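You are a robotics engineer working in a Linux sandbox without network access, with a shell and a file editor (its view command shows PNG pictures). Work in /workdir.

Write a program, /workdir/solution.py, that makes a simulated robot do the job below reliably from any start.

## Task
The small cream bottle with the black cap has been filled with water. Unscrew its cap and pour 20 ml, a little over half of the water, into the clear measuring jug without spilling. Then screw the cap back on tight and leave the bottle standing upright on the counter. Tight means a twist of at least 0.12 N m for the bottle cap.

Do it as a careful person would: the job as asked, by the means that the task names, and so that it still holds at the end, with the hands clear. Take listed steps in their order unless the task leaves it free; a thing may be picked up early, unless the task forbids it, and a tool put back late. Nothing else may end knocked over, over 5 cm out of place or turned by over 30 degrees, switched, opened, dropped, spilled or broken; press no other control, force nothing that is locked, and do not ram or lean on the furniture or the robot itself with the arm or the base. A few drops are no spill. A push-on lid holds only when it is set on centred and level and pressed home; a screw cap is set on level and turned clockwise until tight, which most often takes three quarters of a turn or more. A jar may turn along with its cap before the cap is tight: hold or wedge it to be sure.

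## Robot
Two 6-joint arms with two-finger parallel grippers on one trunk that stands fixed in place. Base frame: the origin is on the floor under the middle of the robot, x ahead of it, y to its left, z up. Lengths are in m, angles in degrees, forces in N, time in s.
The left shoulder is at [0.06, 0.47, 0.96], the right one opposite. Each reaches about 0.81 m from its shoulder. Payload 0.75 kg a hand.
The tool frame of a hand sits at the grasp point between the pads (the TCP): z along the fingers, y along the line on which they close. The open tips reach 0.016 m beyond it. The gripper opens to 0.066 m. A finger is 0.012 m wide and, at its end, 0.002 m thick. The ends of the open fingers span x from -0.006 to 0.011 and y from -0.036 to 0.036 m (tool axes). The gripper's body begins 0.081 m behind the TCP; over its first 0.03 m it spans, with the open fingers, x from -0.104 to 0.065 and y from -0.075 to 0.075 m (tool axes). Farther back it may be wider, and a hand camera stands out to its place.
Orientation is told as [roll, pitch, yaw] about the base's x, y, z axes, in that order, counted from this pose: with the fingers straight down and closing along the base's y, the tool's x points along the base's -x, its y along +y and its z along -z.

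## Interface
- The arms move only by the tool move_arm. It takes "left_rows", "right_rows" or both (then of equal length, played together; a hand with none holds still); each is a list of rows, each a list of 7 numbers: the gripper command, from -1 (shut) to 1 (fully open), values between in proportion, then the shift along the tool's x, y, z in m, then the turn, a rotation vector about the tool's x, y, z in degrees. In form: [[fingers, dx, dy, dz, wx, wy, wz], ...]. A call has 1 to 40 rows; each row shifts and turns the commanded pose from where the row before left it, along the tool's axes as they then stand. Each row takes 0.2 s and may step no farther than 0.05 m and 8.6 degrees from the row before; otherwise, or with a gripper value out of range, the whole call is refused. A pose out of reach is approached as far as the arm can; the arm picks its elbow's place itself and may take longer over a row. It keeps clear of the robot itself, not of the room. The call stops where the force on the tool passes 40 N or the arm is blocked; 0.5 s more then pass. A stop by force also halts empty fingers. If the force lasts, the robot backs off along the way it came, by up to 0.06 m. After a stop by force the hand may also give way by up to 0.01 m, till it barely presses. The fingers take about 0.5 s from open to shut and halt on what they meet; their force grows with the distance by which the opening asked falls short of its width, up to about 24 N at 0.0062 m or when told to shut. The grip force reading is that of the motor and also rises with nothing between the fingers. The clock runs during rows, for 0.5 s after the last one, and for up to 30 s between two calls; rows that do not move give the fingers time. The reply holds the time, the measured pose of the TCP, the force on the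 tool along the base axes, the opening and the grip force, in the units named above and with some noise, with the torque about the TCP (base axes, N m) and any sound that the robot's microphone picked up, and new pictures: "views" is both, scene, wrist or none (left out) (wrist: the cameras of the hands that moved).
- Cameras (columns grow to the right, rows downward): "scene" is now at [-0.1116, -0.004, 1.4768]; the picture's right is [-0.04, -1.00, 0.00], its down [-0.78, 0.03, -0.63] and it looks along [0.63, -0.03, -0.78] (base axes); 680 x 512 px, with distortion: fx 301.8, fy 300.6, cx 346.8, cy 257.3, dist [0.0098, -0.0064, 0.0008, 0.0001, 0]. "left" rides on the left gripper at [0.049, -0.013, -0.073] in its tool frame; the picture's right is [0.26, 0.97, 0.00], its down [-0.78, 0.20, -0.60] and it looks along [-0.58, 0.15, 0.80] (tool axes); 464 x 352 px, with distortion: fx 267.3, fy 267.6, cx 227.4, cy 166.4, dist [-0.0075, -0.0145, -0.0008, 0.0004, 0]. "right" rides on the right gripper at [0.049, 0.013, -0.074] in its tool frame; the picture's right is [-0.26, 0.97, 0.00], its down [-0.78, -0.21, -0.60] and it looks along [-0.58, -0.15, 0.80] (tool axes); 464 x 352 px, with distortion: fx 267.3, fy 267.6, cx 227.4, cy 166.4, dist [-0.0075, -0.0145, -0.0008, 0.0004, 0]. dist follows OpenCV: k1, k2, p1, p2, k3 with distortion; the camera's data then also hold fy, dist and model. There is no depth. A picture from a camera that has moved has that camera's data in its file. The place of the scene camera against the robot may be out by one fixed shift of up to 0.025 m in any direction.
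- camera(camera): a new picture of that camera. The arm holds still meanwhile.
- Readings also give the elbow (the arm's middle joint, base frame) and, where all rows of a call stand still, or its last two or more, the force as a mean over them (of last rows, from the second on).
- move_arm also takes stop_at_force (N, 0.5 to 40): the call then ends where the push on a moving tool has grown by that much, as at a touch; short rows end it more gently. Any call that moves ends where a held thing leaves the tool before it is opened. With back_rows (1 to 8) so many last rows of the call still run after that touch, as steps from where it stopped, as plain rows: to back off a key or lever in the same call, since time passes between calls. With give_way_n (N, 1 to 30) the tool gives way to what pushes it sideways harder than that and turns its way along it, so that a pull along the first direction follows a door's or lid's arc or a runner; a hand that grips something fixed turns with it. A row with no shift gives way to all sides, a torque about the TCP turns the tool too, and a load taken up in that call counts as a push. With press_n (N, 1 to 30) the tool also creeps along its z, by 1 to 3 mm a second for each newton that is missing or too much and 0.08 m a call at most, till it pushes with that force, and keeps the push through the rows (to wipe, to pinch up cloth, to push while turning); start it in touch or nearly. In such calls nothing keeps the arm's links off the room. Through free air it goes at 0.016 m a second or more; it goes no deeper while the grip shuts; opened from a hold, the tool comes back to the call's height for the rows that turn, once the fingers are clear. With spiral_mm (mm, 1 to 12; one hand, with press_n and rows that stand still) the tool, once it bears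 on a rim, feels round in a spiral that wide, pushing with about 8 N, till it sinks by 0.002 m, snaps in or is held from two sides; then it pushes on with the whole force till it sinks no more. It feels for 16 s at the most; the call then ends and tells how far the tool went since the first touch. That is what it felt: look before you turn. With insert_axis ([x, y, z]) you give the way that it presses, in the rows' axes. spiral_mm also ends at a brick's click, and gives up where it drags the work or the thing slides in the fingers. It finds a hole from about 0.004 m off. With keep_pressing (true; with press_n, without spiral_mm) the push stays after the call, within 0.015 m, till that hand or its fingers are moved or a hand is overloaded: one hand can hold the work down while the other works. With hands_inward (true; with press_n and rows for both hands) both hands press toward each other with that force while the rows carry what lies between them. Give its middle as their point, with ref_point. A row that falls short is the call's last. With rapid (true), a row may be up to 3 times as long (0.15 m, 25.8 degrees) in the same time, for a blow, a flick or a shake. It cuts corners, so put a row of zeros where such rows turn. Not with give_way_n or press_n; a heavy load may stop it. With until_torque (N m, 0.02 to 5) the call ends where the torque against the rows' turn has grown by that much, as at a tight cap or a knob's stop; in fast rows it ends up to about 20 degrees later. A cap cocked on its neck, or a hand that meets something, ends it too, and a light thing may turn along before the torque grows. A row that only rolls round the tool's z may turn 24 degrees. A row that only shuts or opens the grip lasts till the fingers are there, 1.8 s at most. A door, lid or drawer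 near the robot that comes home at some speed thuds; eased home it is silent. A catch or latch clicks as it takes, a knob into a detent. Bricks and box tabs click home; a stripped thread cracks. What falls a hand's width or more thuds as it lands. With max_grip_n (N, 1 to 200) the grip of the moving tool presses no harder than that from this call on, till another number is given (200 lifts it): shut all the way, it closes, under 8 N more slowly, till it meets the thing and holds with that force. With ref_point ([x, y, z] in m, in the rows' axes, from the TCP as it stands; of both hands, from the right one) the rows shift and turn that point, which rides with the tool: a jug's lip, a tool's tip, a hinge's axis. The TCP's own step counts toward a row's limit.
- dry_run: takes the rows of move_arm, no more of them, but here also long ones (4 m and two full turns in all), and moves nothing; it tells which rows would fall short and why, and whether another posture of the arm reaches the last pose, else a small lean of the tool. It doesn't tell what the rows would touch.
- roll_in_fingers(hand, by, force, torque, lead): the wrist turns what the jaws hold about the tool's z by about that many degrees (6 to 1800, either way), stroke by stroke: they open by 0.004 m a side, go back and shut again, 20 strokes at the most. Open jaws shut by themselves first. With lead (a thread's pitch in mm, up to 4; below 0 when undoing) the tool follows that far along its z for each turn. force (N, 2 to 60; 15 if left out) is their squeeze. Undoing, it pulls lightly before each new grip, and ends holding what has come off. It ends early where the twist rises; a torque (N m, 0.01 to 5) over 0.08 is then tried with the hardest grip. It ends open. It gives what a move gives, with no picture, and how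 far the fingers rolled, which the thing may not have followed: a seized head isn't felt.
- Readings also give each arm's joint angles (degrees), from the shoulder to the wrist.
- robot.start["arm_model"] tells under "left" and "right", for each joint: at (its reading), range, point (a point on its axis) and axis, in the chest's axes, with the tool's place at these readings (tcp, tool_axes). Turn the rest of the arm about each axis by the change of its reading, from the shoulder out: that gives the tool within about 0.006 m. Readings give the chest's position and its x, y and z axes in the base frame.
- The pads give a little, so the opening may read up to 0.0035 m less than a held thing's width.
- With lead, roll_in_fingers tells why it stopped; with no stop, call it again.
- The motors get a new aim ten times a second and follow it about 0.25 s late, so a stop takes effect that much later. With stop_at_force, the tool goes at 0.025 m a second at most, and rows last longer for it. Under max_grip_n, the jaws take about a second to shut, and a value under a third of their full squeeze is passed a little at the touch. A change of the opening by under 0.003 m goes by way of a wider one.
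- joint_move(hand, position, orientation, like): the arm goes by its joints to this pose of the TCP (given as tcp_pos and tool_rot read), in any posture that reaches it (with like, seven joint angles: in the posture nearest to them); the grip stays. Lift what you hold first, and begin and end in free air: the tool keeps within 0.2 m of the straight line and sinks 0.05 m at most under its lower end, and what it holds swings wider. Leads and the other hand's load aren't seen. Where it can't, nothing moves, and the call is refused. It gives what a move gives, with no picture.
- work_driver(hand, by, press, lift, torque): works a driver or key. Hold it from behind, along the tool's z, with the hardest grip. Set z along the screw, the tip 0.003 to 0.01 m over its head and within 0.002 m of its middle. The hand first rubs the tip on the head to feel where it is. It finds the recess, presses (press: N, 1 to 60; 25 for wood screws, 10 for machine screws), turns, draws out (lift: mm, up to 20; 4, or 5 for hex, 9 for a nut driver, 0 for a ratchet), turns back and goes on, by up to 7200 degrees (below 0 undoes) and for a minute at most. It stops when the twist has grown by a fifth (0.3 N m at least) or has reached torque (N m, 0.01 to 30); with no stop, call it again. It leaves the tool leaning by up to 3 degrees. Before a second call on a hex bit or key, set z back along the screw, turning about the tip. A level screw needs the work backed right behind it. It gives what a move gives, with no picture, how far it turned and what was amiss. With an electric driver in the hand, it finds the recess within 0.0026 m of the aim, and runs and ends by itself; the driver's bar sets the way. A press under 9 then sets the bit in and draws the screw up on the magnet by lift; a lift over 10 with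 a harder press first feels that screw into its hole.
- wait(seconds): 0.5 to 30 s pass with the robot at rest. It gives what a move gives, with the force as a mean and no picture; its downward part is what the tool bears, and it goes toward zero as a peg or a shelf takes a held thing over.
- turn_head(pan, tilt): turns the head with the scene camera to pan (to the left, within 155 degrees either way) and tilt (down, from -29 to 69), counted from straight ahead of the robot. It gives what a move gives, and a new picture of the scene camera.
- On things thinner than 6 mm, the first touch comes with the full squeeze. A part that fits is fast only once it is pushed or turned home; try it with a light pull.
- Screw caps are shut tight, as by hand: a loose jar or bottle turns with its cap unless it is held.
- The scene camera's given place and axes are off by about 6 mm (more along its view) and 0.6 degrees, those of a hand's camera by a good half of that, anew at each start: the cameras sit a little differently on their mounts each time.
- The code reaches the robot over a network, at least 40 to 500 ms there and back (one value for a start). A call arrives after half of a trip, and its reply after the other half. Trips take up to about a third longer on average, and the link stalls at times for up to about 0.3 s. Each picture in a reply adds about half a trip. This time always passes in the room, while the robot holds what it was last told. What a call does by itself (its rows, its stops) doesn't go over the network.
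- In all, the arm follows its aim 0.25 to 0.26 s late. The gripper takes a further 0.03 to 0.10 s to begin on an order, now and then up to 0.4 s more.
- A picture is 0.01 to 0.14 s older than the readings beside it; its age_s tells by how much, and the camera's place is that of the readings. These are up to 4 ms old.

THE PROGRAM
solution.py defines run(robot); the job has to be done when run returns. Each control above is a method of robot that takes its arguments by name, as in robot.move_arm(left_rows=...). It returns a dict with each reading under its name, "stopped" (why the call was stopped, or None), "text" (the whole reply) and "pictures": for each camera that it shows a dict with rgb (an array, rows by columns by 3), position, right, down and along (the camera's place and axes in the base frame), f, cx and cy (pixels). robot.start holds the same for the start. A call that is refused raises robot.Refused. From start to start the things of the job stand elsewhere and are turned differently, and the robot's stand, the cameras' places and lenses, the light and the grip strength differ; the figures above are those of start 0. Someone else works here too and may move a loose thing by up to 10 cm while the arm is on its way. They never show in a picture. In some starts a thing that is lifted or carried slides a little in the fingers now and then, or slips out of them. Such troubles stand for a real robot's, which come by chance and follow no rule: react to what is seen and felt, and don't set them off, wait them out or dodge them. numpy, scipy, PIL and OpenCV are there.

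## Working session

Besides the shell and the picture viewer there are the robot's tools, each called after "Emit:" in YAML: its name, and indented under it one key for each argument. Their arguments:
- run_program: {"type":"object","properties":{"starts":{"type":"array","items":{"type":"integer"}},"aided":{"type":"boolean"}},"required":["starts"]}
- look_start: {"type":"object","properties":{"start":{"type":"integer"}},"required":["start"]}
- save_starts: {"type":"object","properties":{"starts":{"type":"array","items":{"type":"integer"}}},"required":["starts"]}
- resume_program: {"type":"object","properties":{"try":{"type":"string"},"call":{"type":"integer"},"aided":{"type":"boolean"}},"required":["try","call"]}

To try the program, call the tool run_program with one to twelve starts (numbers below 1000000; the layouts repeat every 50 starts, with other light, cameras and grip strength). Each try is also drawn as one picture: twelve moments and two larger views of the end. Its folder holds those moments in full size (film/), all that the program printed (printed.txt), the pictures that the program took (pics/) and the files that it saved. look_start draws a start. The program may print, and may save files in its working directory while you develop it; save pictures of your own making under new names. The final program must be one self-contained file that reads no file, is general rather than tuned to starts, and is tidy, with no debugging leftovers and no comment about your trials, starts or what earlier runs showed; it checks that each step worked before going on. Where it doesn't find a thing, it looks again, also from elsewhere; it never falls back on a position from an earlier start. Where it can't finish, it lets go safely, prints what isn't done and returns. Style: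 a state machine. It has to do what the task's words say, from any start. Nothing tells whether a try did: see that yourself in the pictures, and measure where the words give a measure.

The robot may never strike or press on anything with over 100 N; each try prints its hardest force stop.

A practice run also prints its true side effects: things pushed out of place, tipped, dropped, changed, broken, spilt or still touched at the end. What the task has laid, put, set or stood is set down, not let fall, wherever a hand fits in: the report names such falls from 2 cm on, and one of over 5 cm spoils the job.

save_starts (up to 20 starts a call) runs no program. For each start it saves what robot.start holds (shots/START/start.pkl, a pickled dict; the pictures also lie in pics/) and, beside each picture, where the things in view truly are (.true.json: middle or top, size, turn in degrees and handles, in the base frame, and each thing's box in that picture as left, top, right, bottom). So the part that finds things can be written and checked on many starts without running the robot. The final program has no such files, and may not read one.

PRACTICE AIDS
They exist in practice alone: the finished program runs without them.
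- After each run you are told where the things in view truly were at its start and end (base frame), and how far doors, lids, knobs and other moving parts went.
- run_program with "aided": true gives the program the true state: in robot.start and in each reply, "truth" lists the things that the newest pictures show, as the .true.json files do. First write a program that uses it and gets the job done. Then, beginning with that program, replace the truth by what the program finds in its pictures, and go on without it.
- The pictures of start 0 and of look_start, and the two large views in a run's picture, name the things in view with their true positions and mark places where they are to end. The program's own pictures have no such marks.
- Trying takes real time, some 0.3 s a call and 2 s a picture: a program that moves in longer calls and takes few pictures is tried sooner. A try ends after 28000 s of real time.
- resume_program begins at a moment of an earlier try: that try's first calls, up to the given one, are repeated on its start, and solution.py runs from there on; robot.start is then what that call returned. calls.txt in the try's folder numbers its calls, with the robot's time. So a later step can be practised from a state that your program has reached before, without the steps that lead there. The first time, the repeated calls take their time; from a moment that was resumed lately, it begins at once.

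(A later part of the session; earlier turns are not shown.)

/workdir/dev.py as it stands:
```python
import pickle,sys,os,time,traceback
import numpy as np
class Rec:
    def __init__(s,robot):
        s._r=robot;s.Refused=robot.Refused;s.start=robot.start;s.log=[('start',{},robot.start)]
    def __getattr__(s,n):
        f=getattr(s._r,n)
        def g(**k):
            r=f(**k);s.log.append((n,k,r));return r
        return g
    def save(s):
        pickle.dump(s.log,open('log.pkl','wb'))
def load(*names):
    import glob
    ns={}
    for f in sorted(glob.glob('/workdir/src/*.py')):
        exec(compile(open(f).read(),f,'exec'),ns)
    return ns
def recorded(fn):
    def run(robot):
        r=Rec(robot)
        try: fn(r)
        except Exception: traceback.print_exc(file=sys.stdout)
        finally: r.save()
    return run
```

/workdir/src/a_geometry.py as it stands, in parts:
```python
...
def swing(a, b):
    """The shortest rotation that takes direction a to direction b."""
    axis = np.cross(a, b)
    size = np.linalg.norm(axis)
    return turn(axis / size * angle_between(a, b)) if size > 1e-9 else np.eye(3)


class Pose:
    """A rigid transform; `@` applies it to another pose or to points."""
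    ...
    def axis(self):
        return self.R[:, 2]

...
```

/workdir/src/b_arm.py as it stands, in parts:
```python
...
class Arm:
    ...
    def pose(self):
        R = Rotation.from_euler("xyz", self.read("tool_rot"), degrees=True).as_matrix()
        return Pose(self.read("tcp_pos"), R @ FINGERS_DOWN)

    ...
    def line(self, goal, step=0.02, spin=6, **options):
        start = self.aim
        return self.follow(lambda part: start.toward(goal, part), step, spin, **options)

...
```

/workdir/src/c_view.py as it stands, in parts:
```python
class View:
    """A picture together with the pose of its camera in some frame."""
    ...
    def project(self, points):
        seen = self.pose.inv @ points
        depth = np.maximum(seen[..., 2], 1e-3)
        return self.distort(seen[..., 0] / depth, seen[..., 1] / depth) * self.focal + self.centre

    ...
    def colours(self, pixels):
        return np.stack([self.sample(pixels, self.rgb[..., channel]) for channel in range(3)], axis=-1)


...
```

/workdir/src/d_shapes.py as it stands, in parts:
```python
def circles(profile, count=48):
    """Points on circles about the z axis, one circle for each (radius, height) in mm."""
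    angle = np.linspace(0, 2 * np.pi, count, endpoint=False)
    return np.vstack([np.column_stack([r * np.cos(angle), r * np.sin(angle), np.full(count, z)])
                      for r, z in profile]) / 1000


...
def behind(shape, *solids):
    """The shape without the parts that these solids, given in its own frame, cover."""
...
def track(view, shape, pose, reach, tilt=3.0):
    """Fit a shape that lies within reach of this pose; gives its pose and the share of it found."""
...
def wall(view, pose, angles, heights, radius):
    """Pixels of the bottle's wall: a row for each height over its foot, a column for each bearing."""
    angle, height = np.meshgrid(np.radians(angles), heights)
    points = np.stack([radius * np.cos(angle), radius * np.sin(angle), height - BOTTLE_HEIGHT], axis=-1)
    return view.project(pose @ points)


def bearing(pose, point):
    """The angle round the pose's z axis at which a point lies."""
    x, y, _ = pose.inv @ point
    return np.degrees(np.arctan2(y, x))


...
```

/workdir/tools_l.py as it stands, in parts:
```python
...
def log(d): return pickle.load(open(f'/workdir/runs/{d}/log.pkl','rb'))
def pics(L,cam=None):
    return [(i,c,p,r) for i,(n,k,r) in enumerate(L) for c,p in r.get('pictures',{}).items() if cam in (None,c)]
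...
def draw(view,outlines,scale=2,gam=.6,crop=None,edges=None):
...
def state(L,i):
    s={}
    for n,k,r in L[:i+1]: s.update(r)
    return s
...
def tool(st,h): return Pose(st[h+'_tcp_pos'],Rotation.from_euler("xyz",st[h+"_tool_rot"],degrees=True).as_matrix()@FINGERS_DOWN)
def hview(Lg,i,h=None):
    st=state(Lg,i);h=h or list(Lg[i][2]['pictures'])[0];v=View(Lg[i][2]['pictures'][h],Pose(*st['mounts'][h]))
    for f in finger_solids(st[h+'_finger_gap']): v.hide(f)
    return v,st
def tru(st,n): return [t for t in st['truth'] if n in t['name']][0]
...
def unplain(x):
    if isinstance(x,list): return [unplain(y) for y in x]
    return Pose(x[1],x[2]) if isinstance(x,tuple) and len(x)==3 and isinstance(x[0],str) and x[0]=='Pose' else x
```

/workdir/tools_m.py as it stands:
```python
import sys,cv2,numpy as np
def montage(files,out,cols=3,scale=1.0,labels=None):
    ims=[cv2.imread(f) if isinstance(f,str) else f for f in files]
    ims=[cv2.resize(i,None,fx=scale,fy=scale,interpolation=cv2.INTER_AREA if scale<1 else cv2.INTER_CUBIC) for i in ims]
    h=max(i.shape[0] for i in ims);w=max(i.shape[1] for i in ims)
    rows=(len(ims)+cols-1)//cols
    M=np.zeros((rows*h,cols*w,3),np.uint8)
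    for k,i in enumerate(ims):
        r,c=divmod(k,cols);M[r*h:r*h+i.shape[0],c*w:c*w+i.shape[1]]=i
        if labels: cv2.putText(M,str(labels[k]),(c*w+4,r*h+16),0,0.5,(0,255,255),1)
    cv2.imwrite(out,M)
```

```bash
cd /workdir && cat > tmp/v1.py <<'E'
from tools_l import *
L=log('020_start13')
for i in range(30,38):
    n,k,r=L[i]
    if 'time' in r: print(i,len(k.get('right_rows',[])),r['time'],r['right_joint angles'],r['right_tcp_pos'],r['aims']['right'][0],r['right_ft_force'])
print(L[0][2]['right_joint angles'],L[3][2]['right_joint angles'])
L=log('020_start7')
for i in range(30,131):
    n,k,r=L[i]
    if 'right' in r.get('pictures',{}):
        t=tru(r,'shower');v,st=hview(L,i,'right');T=tool(st,'right')
        s=''
        if i>85:
            p,sh=track(v,ring_outline,Pose([-.053,0,0],swing(Z,-X)),.012,4);s=f'{p.p*1000} {p.axis} {sh}'
        print(i,t['centre'],t['tilt'],(T.inv@np.array(t['centre']))*1000,st['right_finger_gap'],s)
E
./py tmp/v1.py; sed -n '/== hand_over/,/== go_to/p' runs/020_start7/out.txt; grep -h gap runs/020*/out.txt | awk '{printf "%s ",$3}'
```

```text
31 22 48.8 [54.1, 3.2, 0.0, 107.5, -12.3, 1.3, 11.9] [0.3782, -0.031, 1.0757] [0.244 0.073 1.074] [0.2, 2.8, 7.8]
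32 12 49.8 [54.4, 3.2, 0.0, 107.7, -14.2, 0.9, 13.7] [0.3763, -0.0293, 1.0752] [0.125 0.082 1.083] [0.6, 3.4, 5.3]
33 17 54.5 [73.6, -6.7, 0.0, 122.9, 49.7, -31.1, -51.9] [0.2702, -0.0353, 1.1169] [0.019 0.022 1.068] [5.9, 12.5, 0.3]
34 24 60.0 [79.1, -2.2, 0.0, 140.8, -18.7, -59.8, 63.2] [0.0875, -0.0319, 1.0701] [-0.129  0.036  0.949] [0.4, 2.7, 7.2]
35 25 65.7 [72.1, 23.9, 0.0, 131.9, -5.2, -54.0, -18.9] [0.198, 0.0047, 0.8957] [-0.005  0.194  0.895] [-2.3, -10.5, 7.3]
36 31 72.5 [66.7, 36.4, 0.0, 79.3, -2.1, -23.9, -1.0] [0.333, 0.1702, 1.0304] [0.018 0.239 1.153] [-11.6, -22.7, -3.4]
37 19 75.3 [66.5, 35.5, 0.0, 78.0, -2.6, -17.3, 2.1] [0.3354, 0.1697, 1.0288] [-0.019  0.126  1.237] [3.5, 6.3, 2.5]
[0.0, -19.2, 0.0, 90.8, 0.1, 108.9, 0.1] [0.2, -23.4, 0.0, 95.7, 0.1, 108.0, 0.2]
32 [0.28, 0.184, 1.079] 3 [ -8.228   7.584 118.735] 0.0663 
36 [0.28, 0.184, 1.079] 3 [ -8.051 -41.83   76.974] 0.0663 
40 [0.28, 0.184, 1.079] 3 [ -4.586 -41.383  41.462] 0.0663 
42 [0.278, 0.183, 1.079] 5 [ -4.266 -39.811  40.002] 0.0663 
44 [0.28, 0.185, 1.079] 2 [ -4.033 -41.358  42.515] 0.0663 
46 [0.279, 0.186, 1.079] 2 [ -3.629 -39.96   43.266] 0.0663 
48 [0.277, 0.185, 1.08] 5 [ -4.385 -38.388  41.806] 0.0663 
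53 [0.279, 0.185, 1.08] 2 [ -0.036 -34.732 -11.22 ] 0.0663 
76 [0.274, 0.186, 1.079] 8 [  0.247 -29.937 -11.529] 0.0259 
84 [0.272, 0.187, 1.081] 8 [  0.282 -29.157 -11.216] 0.0259 
88 [0.273, 0.187, 1.081] 8 [ -0.196 -29.491 -10.916] 0.0259 [-49.663   0.248  -6.799] [-1.     0.012  0.021] 0.48
96 [0.357, -0.102, 1.041] 7 [  2.05  -31.056 -15.79 ] 0.025 [-51.353  -0.735 -11.812] [-0.994  0.008 -0.105] 0.44
100 [0.357, -0.102, 1.043] 75 [ 31.315  -3.108 -15.752] 0.025 [-49.748  -1.014  -9.233] [-0.998 -0.04   0.046] 0.41
104 [0.356, -0.103, 1.042] 7 [  1.864 -30.817 -17.186] 0.0246 [-50.877  -1.098 -13.689] [-0.998 -0.009 -0.061] 0.4
108 [0.356, -0.103, 1.043] 80 [ 31.381  -0.242 -17.161] 0.0244 [-49.803  -0.578 -12.166] [-0.999 -0.02   0.031] 0.45
112 [0.356, -0.103, 1.044] 7 [  1.954 -30.516 -17.298] 0.0244 [-47.978   0.244 -14.782] [-0.999  0.03  -0.029] 0.56
116 [0.356, -0.104, 1.044] 84 [ 31.612   1.183 -17.977] 0.0244 [-48.875  -1.093 -13.961] [-0.999 -0.042 -0.013] 0.54
120 [0.353, -0.107, 1.043] 8 [  1.84  -30.727 -22.327] 0.0236 [-58.72    4.952   7.032] [-1.    -0.005 -0.005] 0.2247191011235955
125 [0.271, 0.171, 1.078] 10 [  3.278 -27.771 -26.651] 0.0228 [-63.699   1.511   4.196] [-0.998 -0.017 -0.062] 0.2
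29 == hand_over t 43.3 ([0.281 0.183 1.079] 3 35)
32 side [-47.7 19.8 -0.0] 1
36 side [-43.6 19.2 6.3] 0.871
40 side [-39.7 18.9 7.5] 0.7407
48 window 222 -37.13
54 gap 0.0259
56 == unscrew t 84.3 ([0.275 0.186 1.080] 8 121)
62 cap [-0.1 1.4 30.3][-0.077 0.018 -0.997] 0.7444
65 cap [-0.5 -1.1 17.1][-0.013 -0.001 -1.000] 0.7556
72 cap [0.894 -0.619 1.429][0.006 0.009 -1.000] 0.7778
75 cap [1.538 -0.180 1.418][0.005 0.002 -1.000] 0.7667
78 gap 0.0218
88 == go_to_jug t 126.2 ([0.273 0.187 1.081] 8 121)
0.0226 0.027 0.0229 0.0273 0.0223 0.0224 0.0223 0.0268 0.0224 0.0269 0.0226 0.0222 0.0224 0.027 0.0225 0.0266 0.0224 0.0223 0.0227 0.0224 0.0277 0.0226 0.0223 0.0222 0.0222 0.0273 0.0222 0.0224 0.0224 0.0279 0.0225 0.0224 0.0223 0.0274 0.0224 0.0223 0.0224 0.0271 0.0223 0.0225 0.0228 0.0259 0.0218 0.0222 0.0259 0.0222 0.0227 
```

```bash
cd /workdir && cat >> tools_l.py <<'E'
def runs(*pre): return [d.split('/')[-1] for p in pre for d in sorted(glob.glob(f'/workdir/runs/{p}_start*'),key=lambda d:int(d.split('start')[-1]))]
def jobs(L): return [(i,{k:unplain(v) for k,v in r['job'][0].items()}) for i,(n,k,r) in enumerate(L) if 'job' in r]
E
cat > tmp/v1.py <<'E'
from tools_l import *
for d in runs('018','020'):
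    L=log(d);m=[i for i,(n,k,r) in enumerate(L) if n=='wait']
    if len(m)<6: continue
    J=[j for i,j in jobs(L) if i<m[0]][-1]
    out=[];g=[]
    for i,c,p,r in pics(L,'right'):
        st=state(L,i)
        if st['right_finger_gap']<.035 and any('shower' in t['name'] for t in r['truth']):
            T=tool(st,'right');out.append((T.inv@np.array(tru(r,'shower')['centre']))[2]*1000);g.append(st['right_finger_gap']*1000)
    st=state(L,m[4]+1);T=tool(st,'right');b=tru(st,'shower');jg=tru(L[0][2],'jug')
    jc=np.array(jg['centre'])-.0165*np.array([np.cos(np.radians(jg['yaw'])),np.sin(np.radians(jg['yaw'])),0])
    mouth=np.array(b['centre'])-.045*T.R[:,0]
    H=np.column_stack([-T.R[:,0],T.R[:,2],Z])
    print(d[3:],'miss',np.round((mouth-jc)[:2]*1000),'jug',np.round((J['jug']-jc)[:2]*1000),'hand',np.round((np.array(b['centre'])-T.p)@H*1000),'dtilt',b['tilt']-91,'| z',np.round(np.array(out)-out[0]).astype(int),np.round([g[0],g[-1]],1))
E
./py tmp/v1.py
```

```text
_start0 miss [ -3. -13.] jug [  4. -13.] hand [13. -7.  3.] dtilt -3 | z [ 0  0  0 -2 -3 -3 -3 -3 -3 -3  0] [26.  26.2]
_start1 miss [ -8. -15.] jug [-17.   2.] hand [-9.  1. -3.] dtilt 0 | z [ 0  0  0  2  2  1  1  1  1  2 -1 -1 -1] [26.8 26.5]
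_start5 miss [ -1. -37.] jug [-4. -1.] hand [-25.  -1.  -2.] dtilt -7 | z [ 0  1  1  6  5  5  5  6  5  5  0 -1 -1] [26.9 26.4]
_start8 miss [ -1. -16.] jug [10. -9.] hand [ 10. -12.   8.] dtilt -1 | z [ 0  0  0 -5 -5 -5 -5 -5 -5 -6 -1  0 -1] [26.2 26.1]
_start2 miss [ 20. -18.] jug [5. 7.] hand [-19.  -3.  -5.] dtilt -3 | z [ 0 -1  0  1  2  2  1  2  2  2  0  0 -1] [26.6 26.2]
_start3 miss [-1. 17.] jug [-6. 25.] hand [ 0. -2.  1.] dtilt 2 | z [ 0  0  0  0  0  0 -1  0 -1 -1  0  0  0] [27.9 27.2]
_start4 miss [-5.  2.] jug [ 2. 10.] hand [  9. -12.   5.] dtilt -7 | z [ 0  0  0 -4 -4 -4 -4 -4 -4 -5 -5 -6 -5] [26.5 24.6]
_start6 miss [ 4. 13.] jug [-5. 16.] hand [ 1.  4. -5.] dtilt 2 | z [ 0  0  0  1  1  1  1  1  1  1  0 -1 -1] [27.  26.8]
_start7 miss [ 24. -27.] jug [ 1. 12.] hand [-32. -18.  -1.] dtilt -7 | z [  0   0   1  -4  -4  -6  -6  -6  -6 -11 -15] [25.9 22.8]
_start9 miss [-27.  14.] jug [-22.  13.] hand [15. -4. -4.] dtilt 6 | z [ 0  0  0 -1 -2 -2 -2 -2 -1 -3 -1 -2 -2] [25.9 25.5]
_start10 miss [14.  7.] jug [14. 17.] hand [-1. -2.  0.] dtilt -2 | z [ 0 -1  0  0  0  0  1  0  1  0  0  0 -1] [26.8 26.5]
_start11 miss [-12.   9.] jug [-15.  15.] hand [ 3. -4.  1.] dtilt -1 | z [ 0 -2 -3 -2 -1 -2 -1 -2 -2 -2 -2 -2 -3] [26.7 25.5]
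_start12 miss [ 16. -16.] jug [3. 3.] hand [-12.  -6.   3.] dtilt -4 | z [ 0 -1  0  0  0 -1  0 -1  0  0  0  0  0] [26.6 26.6]
_start14 miss [13. -4.] jug [7. 5.] hand [ 1. -2. -9.] dtilt 1 | z [ 0 -1  0 -1 -2 -2 -2 -2 -1 -1 -4 -4 -3] [26.4 25.4]
```

```bash
cd /workdir && cat > tmp/v1.py <<'E'
from tools_l import *
ims=[];lab=[]
for d in runs('018','020'):
    L=log(d);m=[i for i,(n,k,r) in enumerate(L) if n=='wait']
    if len(m)<6: continue
    i,c,p,r=[x for x in pics(L,'scene') if x[0]<m[0]][-1]
    st=state(L,i);T=tool(st,'right');v=View(p);c=v.project(T.p+[0,0,-.03])
    ims.append(draw(v,[(RING,T@Pose([-.052,0,-.004],swing(Z,-X)))],2.5,.8,(c[0]-70,c[1]-65,145,170)));lab.append(d)
montage(ims,'tmp/a.png',5,1,lab)
E
./py tmp/v1.py
```

```text
(no output)
```

View /workdir/tmp/a.png

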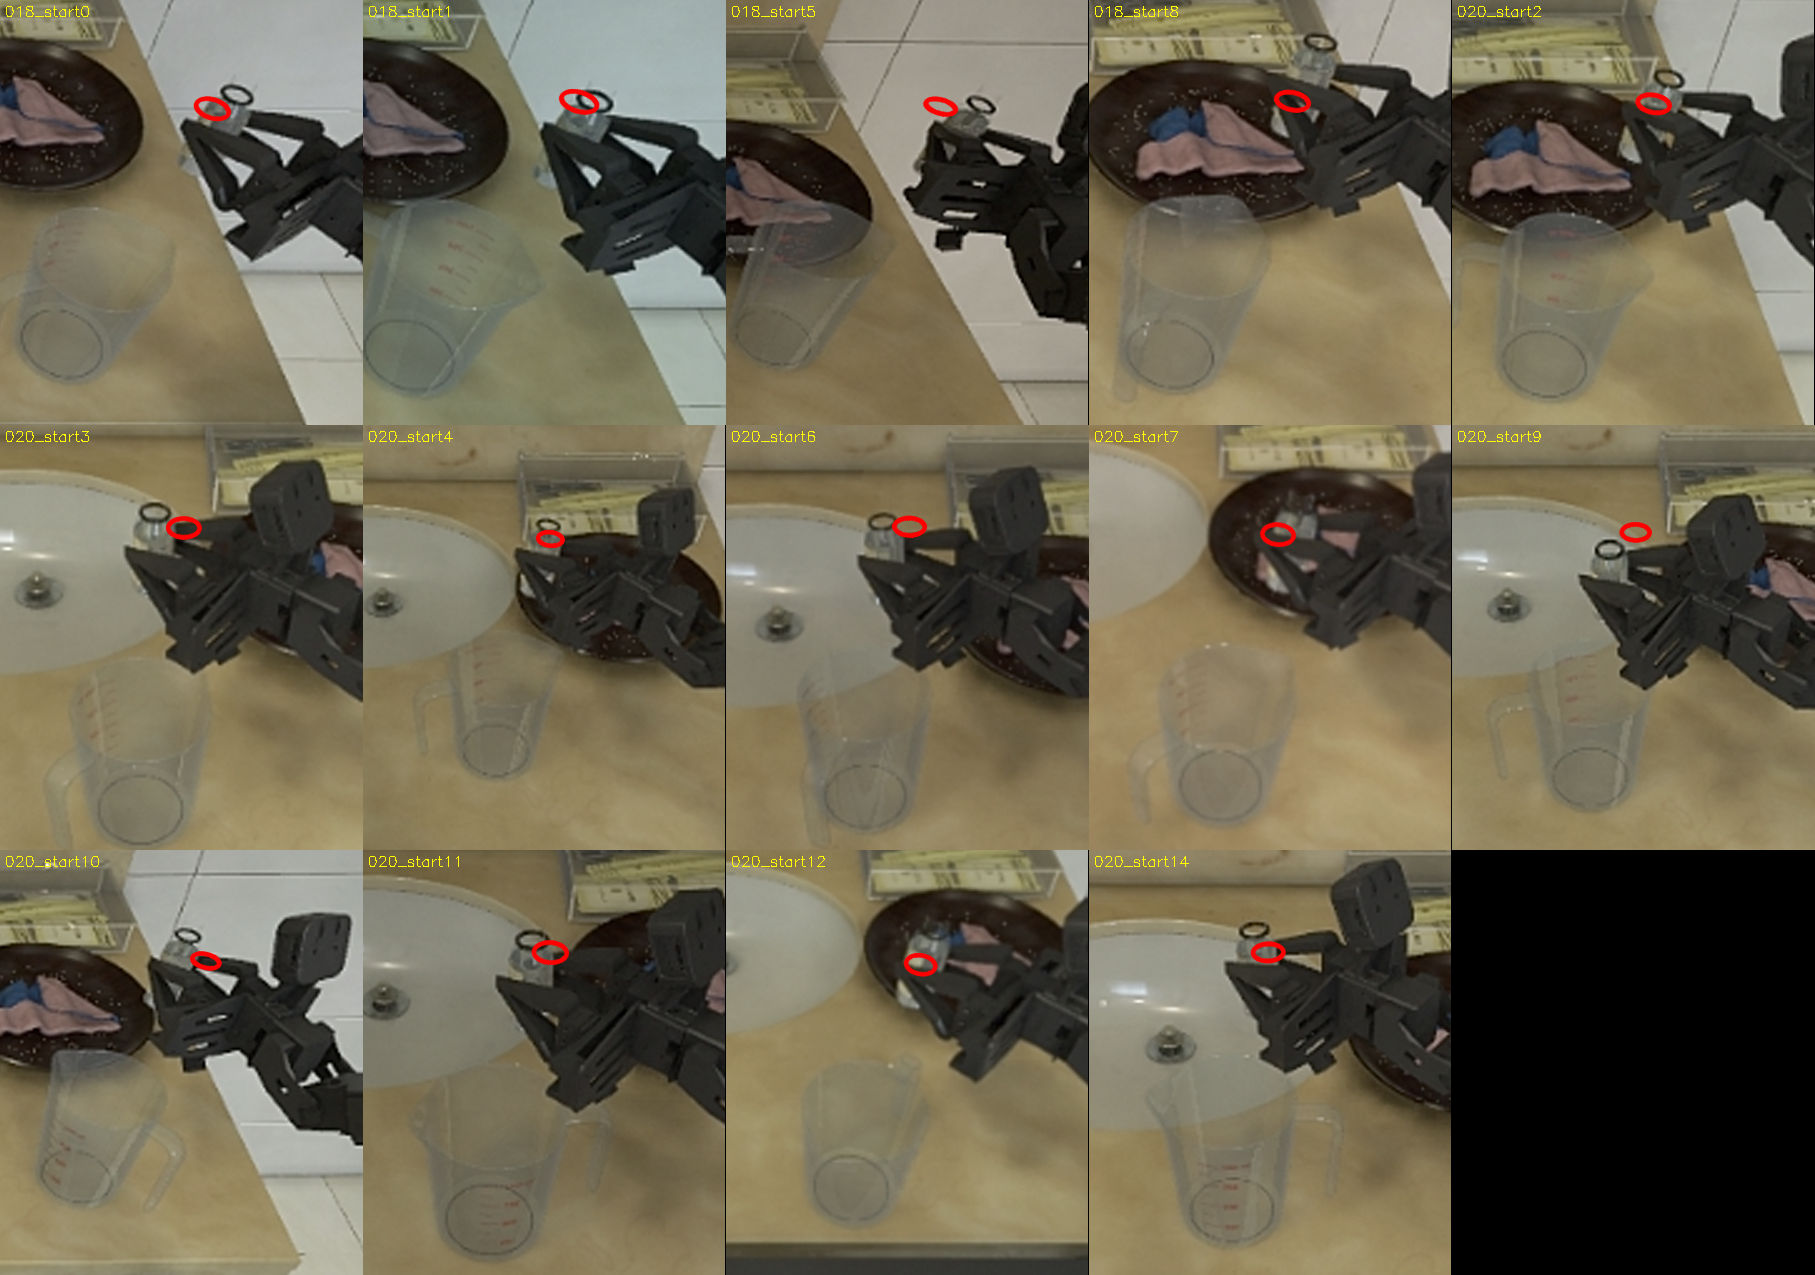

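```bash
cd /workdir && cat > tmp/lv.py <<'E'
from tools_l import *
D=[]
for d in runs('018','020'):
    L=log(d);m=[i for i,(n,k,r) in enumerate(L) if n=='wait']
    if len(m)<6: continue
    ids=[m[0]-3,m[1]+1,m[3]+1,m[5]+1];tl=[0]+[tru(state(L,m[k]+1),'shower')['tilt'] for k in (0,2,4)]
    for i,t in zip(ids,tl):
        v,st=hview(L,i,'right');g=st['right_finger_gap']
        sh=ring_outline if t>79 else behind(ring_outline,circles([(14.2,-60),(14.2,-36 if t<77 else -42)]))
        p,s=track(v,sh,Pose([-.051,0,-.005+(g-.0265)/.25],swing(Z,-X)),.006,2)
        D.append((d,i,t,v.picture,(v.pose.p,v.pose.R),(p.p,p.R),s,g))
        print(d[3:],i,t,np.round(p.p*1000,1),np.round(p.axis[1:],2),round(s,2),g,end=' | ' if t!=tl[-1] else '\n')
pickle.dump(D,open('tmp/levels.pkl','wb'))
ims=[];lab=[]
for d,i,t,pic,m,p,s,g in D:
    v=View(pic,Pose(*m));p=Pose(*p)
    px=wall(v,p,bearing(p,v.pose.p)+np.arange(-55,55.1,1),np.arange(.07,0.01,-.0002),.0142)
    im=v.colours(px)[...,::-1];im=(255*np.clip(im/np.percentile(im,98),0,1)).astype('uint8');ims.append(im);lab.append(f'{d[9:]}:{t}')
    for h in range(20,70,10): cv2.line(im,(0,int((70-h)/.2)),(8,int((70-h)/.2)),(0,0,255),1)
montage(ims,'tmp/a.png',16,1,lab)
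E
./py tmp/lv.py
```

```text
_start0 98 0 [-51.6   0.6  -4.7] [ 0.03 -0.01] 0.55 0.026 | _start0 106 79 [-52.6   0.4  -3.8] [ 0.03 -0.01] 0.71 0.0262 | _start0 114 84 [-52.8   0.2  -3.6] [ 0.02 -0.  ] 0.73 0.0262 | _start0 122 88 [-52.5   0.1  -3.9] [0.01 0.01] 0.67 0.0262
_start1 99 0 [-47.4   0.2  -3.1] [ 0.01 -0.  ] 0.74 0.0268 | _start1 107 82 [-48.1  -0.1  -3.8] [ 0.   -0.05] 0.86 0.0268 | _start1 115 87 [-48.2  -0.1  -3.7] [ 0.   -0.05] 0.84 0.0265 | _start1 123 91 [-48.3  -0.1  -3.7] [ 0.   -0.05] 0.83 0.0265
_start5 139 0 [-48.1  -0.1  -5.4] [-0.01 -0.03] 0.74 0.0268 | _start5 147 75 [-48.8  -0.4  -6.4] [-0.01 -0.05] 0.79 0.0265 | _start5 155 80 [-49.   -0.1  -7.5] [ 0.  -0.1] 0.79 0.0265 | _start5 163 84 [-48.9  -0.1  -7.5] [ 0.  -0.1] 0.83 0.0265
_start8 96 0 [-52.9   1.   -4.6] [ 0.04 -0.01] 0.65 0.0258 | _start8 104 81 [-52.9   0.8  -4.3] [0.03 0.  ] 0.87 0.0261 | _start8 112 86 [-52.7   0.7  -4.5] [0.03 0.  ] 0.86 0.0261 | _start8 120 90 [-52.8   0.7  -4.4] [0.03 0.01] 0.82 0.0261
_start2 92 0 [-48.2   0.3  -8.5] [ 0.01 -0.04] 0.76 0.0263 | _start2 100 80 [-48.4   0.5 -10.5] [ 0.02 -0.12] 0.91 0.0262 | _start2 108 84 [-48.4   0.4 -10.5] [ 0.02 -0.12] 0.91 0.0262 | _start2 116 88 [-48.4   0.4 -10.4] [ 0.01 -0.12] 0.89 0.0262
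_start3 94 0 [-50.6  -0.9  -3.5] [-0.   -0.02] 0.79 0.0273 | _start3 102 84 [-50.8  -0.8  -5. ] [-0.   -0.08] 0.81 0.0272 | _start3 110 89 [-51.   -0.7  -4.8] [ 0.   -0.08] 0.86 0.0272 | _start3 118 93 [-50.8  -0.5  -4.9] [ 0.   -0.08] 0.84 0.0272
_start4 96 0 [-52.4   0.2  -5.3] [ 0.02 -0.01] 0.57 0.026 | _start4 104 76 [-54.6  -0.7  -3.9] [-0.   -0.01] 0.62 0.0259 | _start4 112 81 [-52.6   0.6  -4.9] [0.04 0.01] 0.82 0.0259 | _start4 120 84 [-52.4   0.4  -5.9] [ 0.03 -0.  ] 0.82 0.0256
_start6 101 0 [-50.3   0.1  -0.5] [ 0.02 -0.  ] 0.69 0.027 | _start6 109 85 [-50.8  -0.3   0. ] [0.   0.01] 0.78 0.0269 | _start6 117 90 [-50.4  -0.1  -0.5] [ 0.01 -0.  ] 0.78 0.0269 | _start6 125 93 [-50.5  -0.2  -0.4] [0.01 0.  ] 0.8 0.0269
_start7 96 0 [-45.5   0.6 -13.4] [ 0.03 -0.01] 0.64 0.025 | _start7 104 75 [-50.1  -0.9 -12.8] [-0. -0.] 0.62 0.0246 | _start7 112 80 [-48.1   0.1 -14.6] [ 0.02 -0.02] 0.55 0.0244 | _start7 120 84 [-48.2  -0.3 -21.5] [ 0.   -0.06] 0.77 0.0236
_start9 91 0 [-48.3   0.2  -8.6] [ 0.02 -0.02] 0.62 0.0258 | _start9 99 87 [-47.2  -0.  -10.2] [ 0.01 -0.06] 0.76 0.0257 | _start9 107 92 [-47.3  -0.  -10.2] [ 0.01 -0.06] 0.77 0.0257 | _start9 115 97 [-47.2  -0.  -10.2] [ 0.01 -0.06] 0.77 0.0257
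_start10 140 0 [-51.6   0.4  -3. ] [0.01 0.  ] 0.75 0.0267 | _start10 148 80 [-51.9   0.3  -3.3] [ 0.01 -0.02] 0.87 0.0265 | _start10 156 85 [-51.9   0.2  -3.4] [ 0.01 -0.02] 0.84 0.0265 | _start10 164 89 [-51.9   0.3  -3.4] [ 0.01 -0.02] 0.88 0.0265
_start11 141 0 [-52.4   0.3  -4.3] [0.03 0.01] 0.72 0.026 | _start11 149 81 [-52.    0.   -4.3] [0.01 0.02] 0.85 0.0255 | _start11 157 86 [-52.1   0.   -4.2] [0.01 0.02] 0.87 0.0255 | _start11 165 90 [-51.9   0.2  -4.4] [0.01 0.02] 0.9 0.0255
_start12 134 0 [-53.8   0.1  -4.1] [0.02 0.01] 0.66 0.0266 | _start12 142 78 [-54.2  -0.1  -4.4] [ 0.01 -0.02] 0.83 0.0266 | _start12 150 83 [-53.9  -0.   -5. ] [ 0.   -0.03] 0.79 0.0266 | _start12 158 87 [-53.9   0.1  -5. ] [ 0.01 -0.03] 0.75 0.0266
_start14 98 0 [-49.6   0.1  -6.5] [0.02 0.02] 0.81 0.0258 | _start14 106 82 [-46.6   0.1  -7.1] [0.01 0.01] 0.91 0.0252 | _start14 114 88 [-46.7   0.1  -7. ] [0.01 0.01] 0.88 0.0252 | _start14 122 92 [-46.7   0.   -6.9] [0.01 0.01] 0.89 0.0252
```

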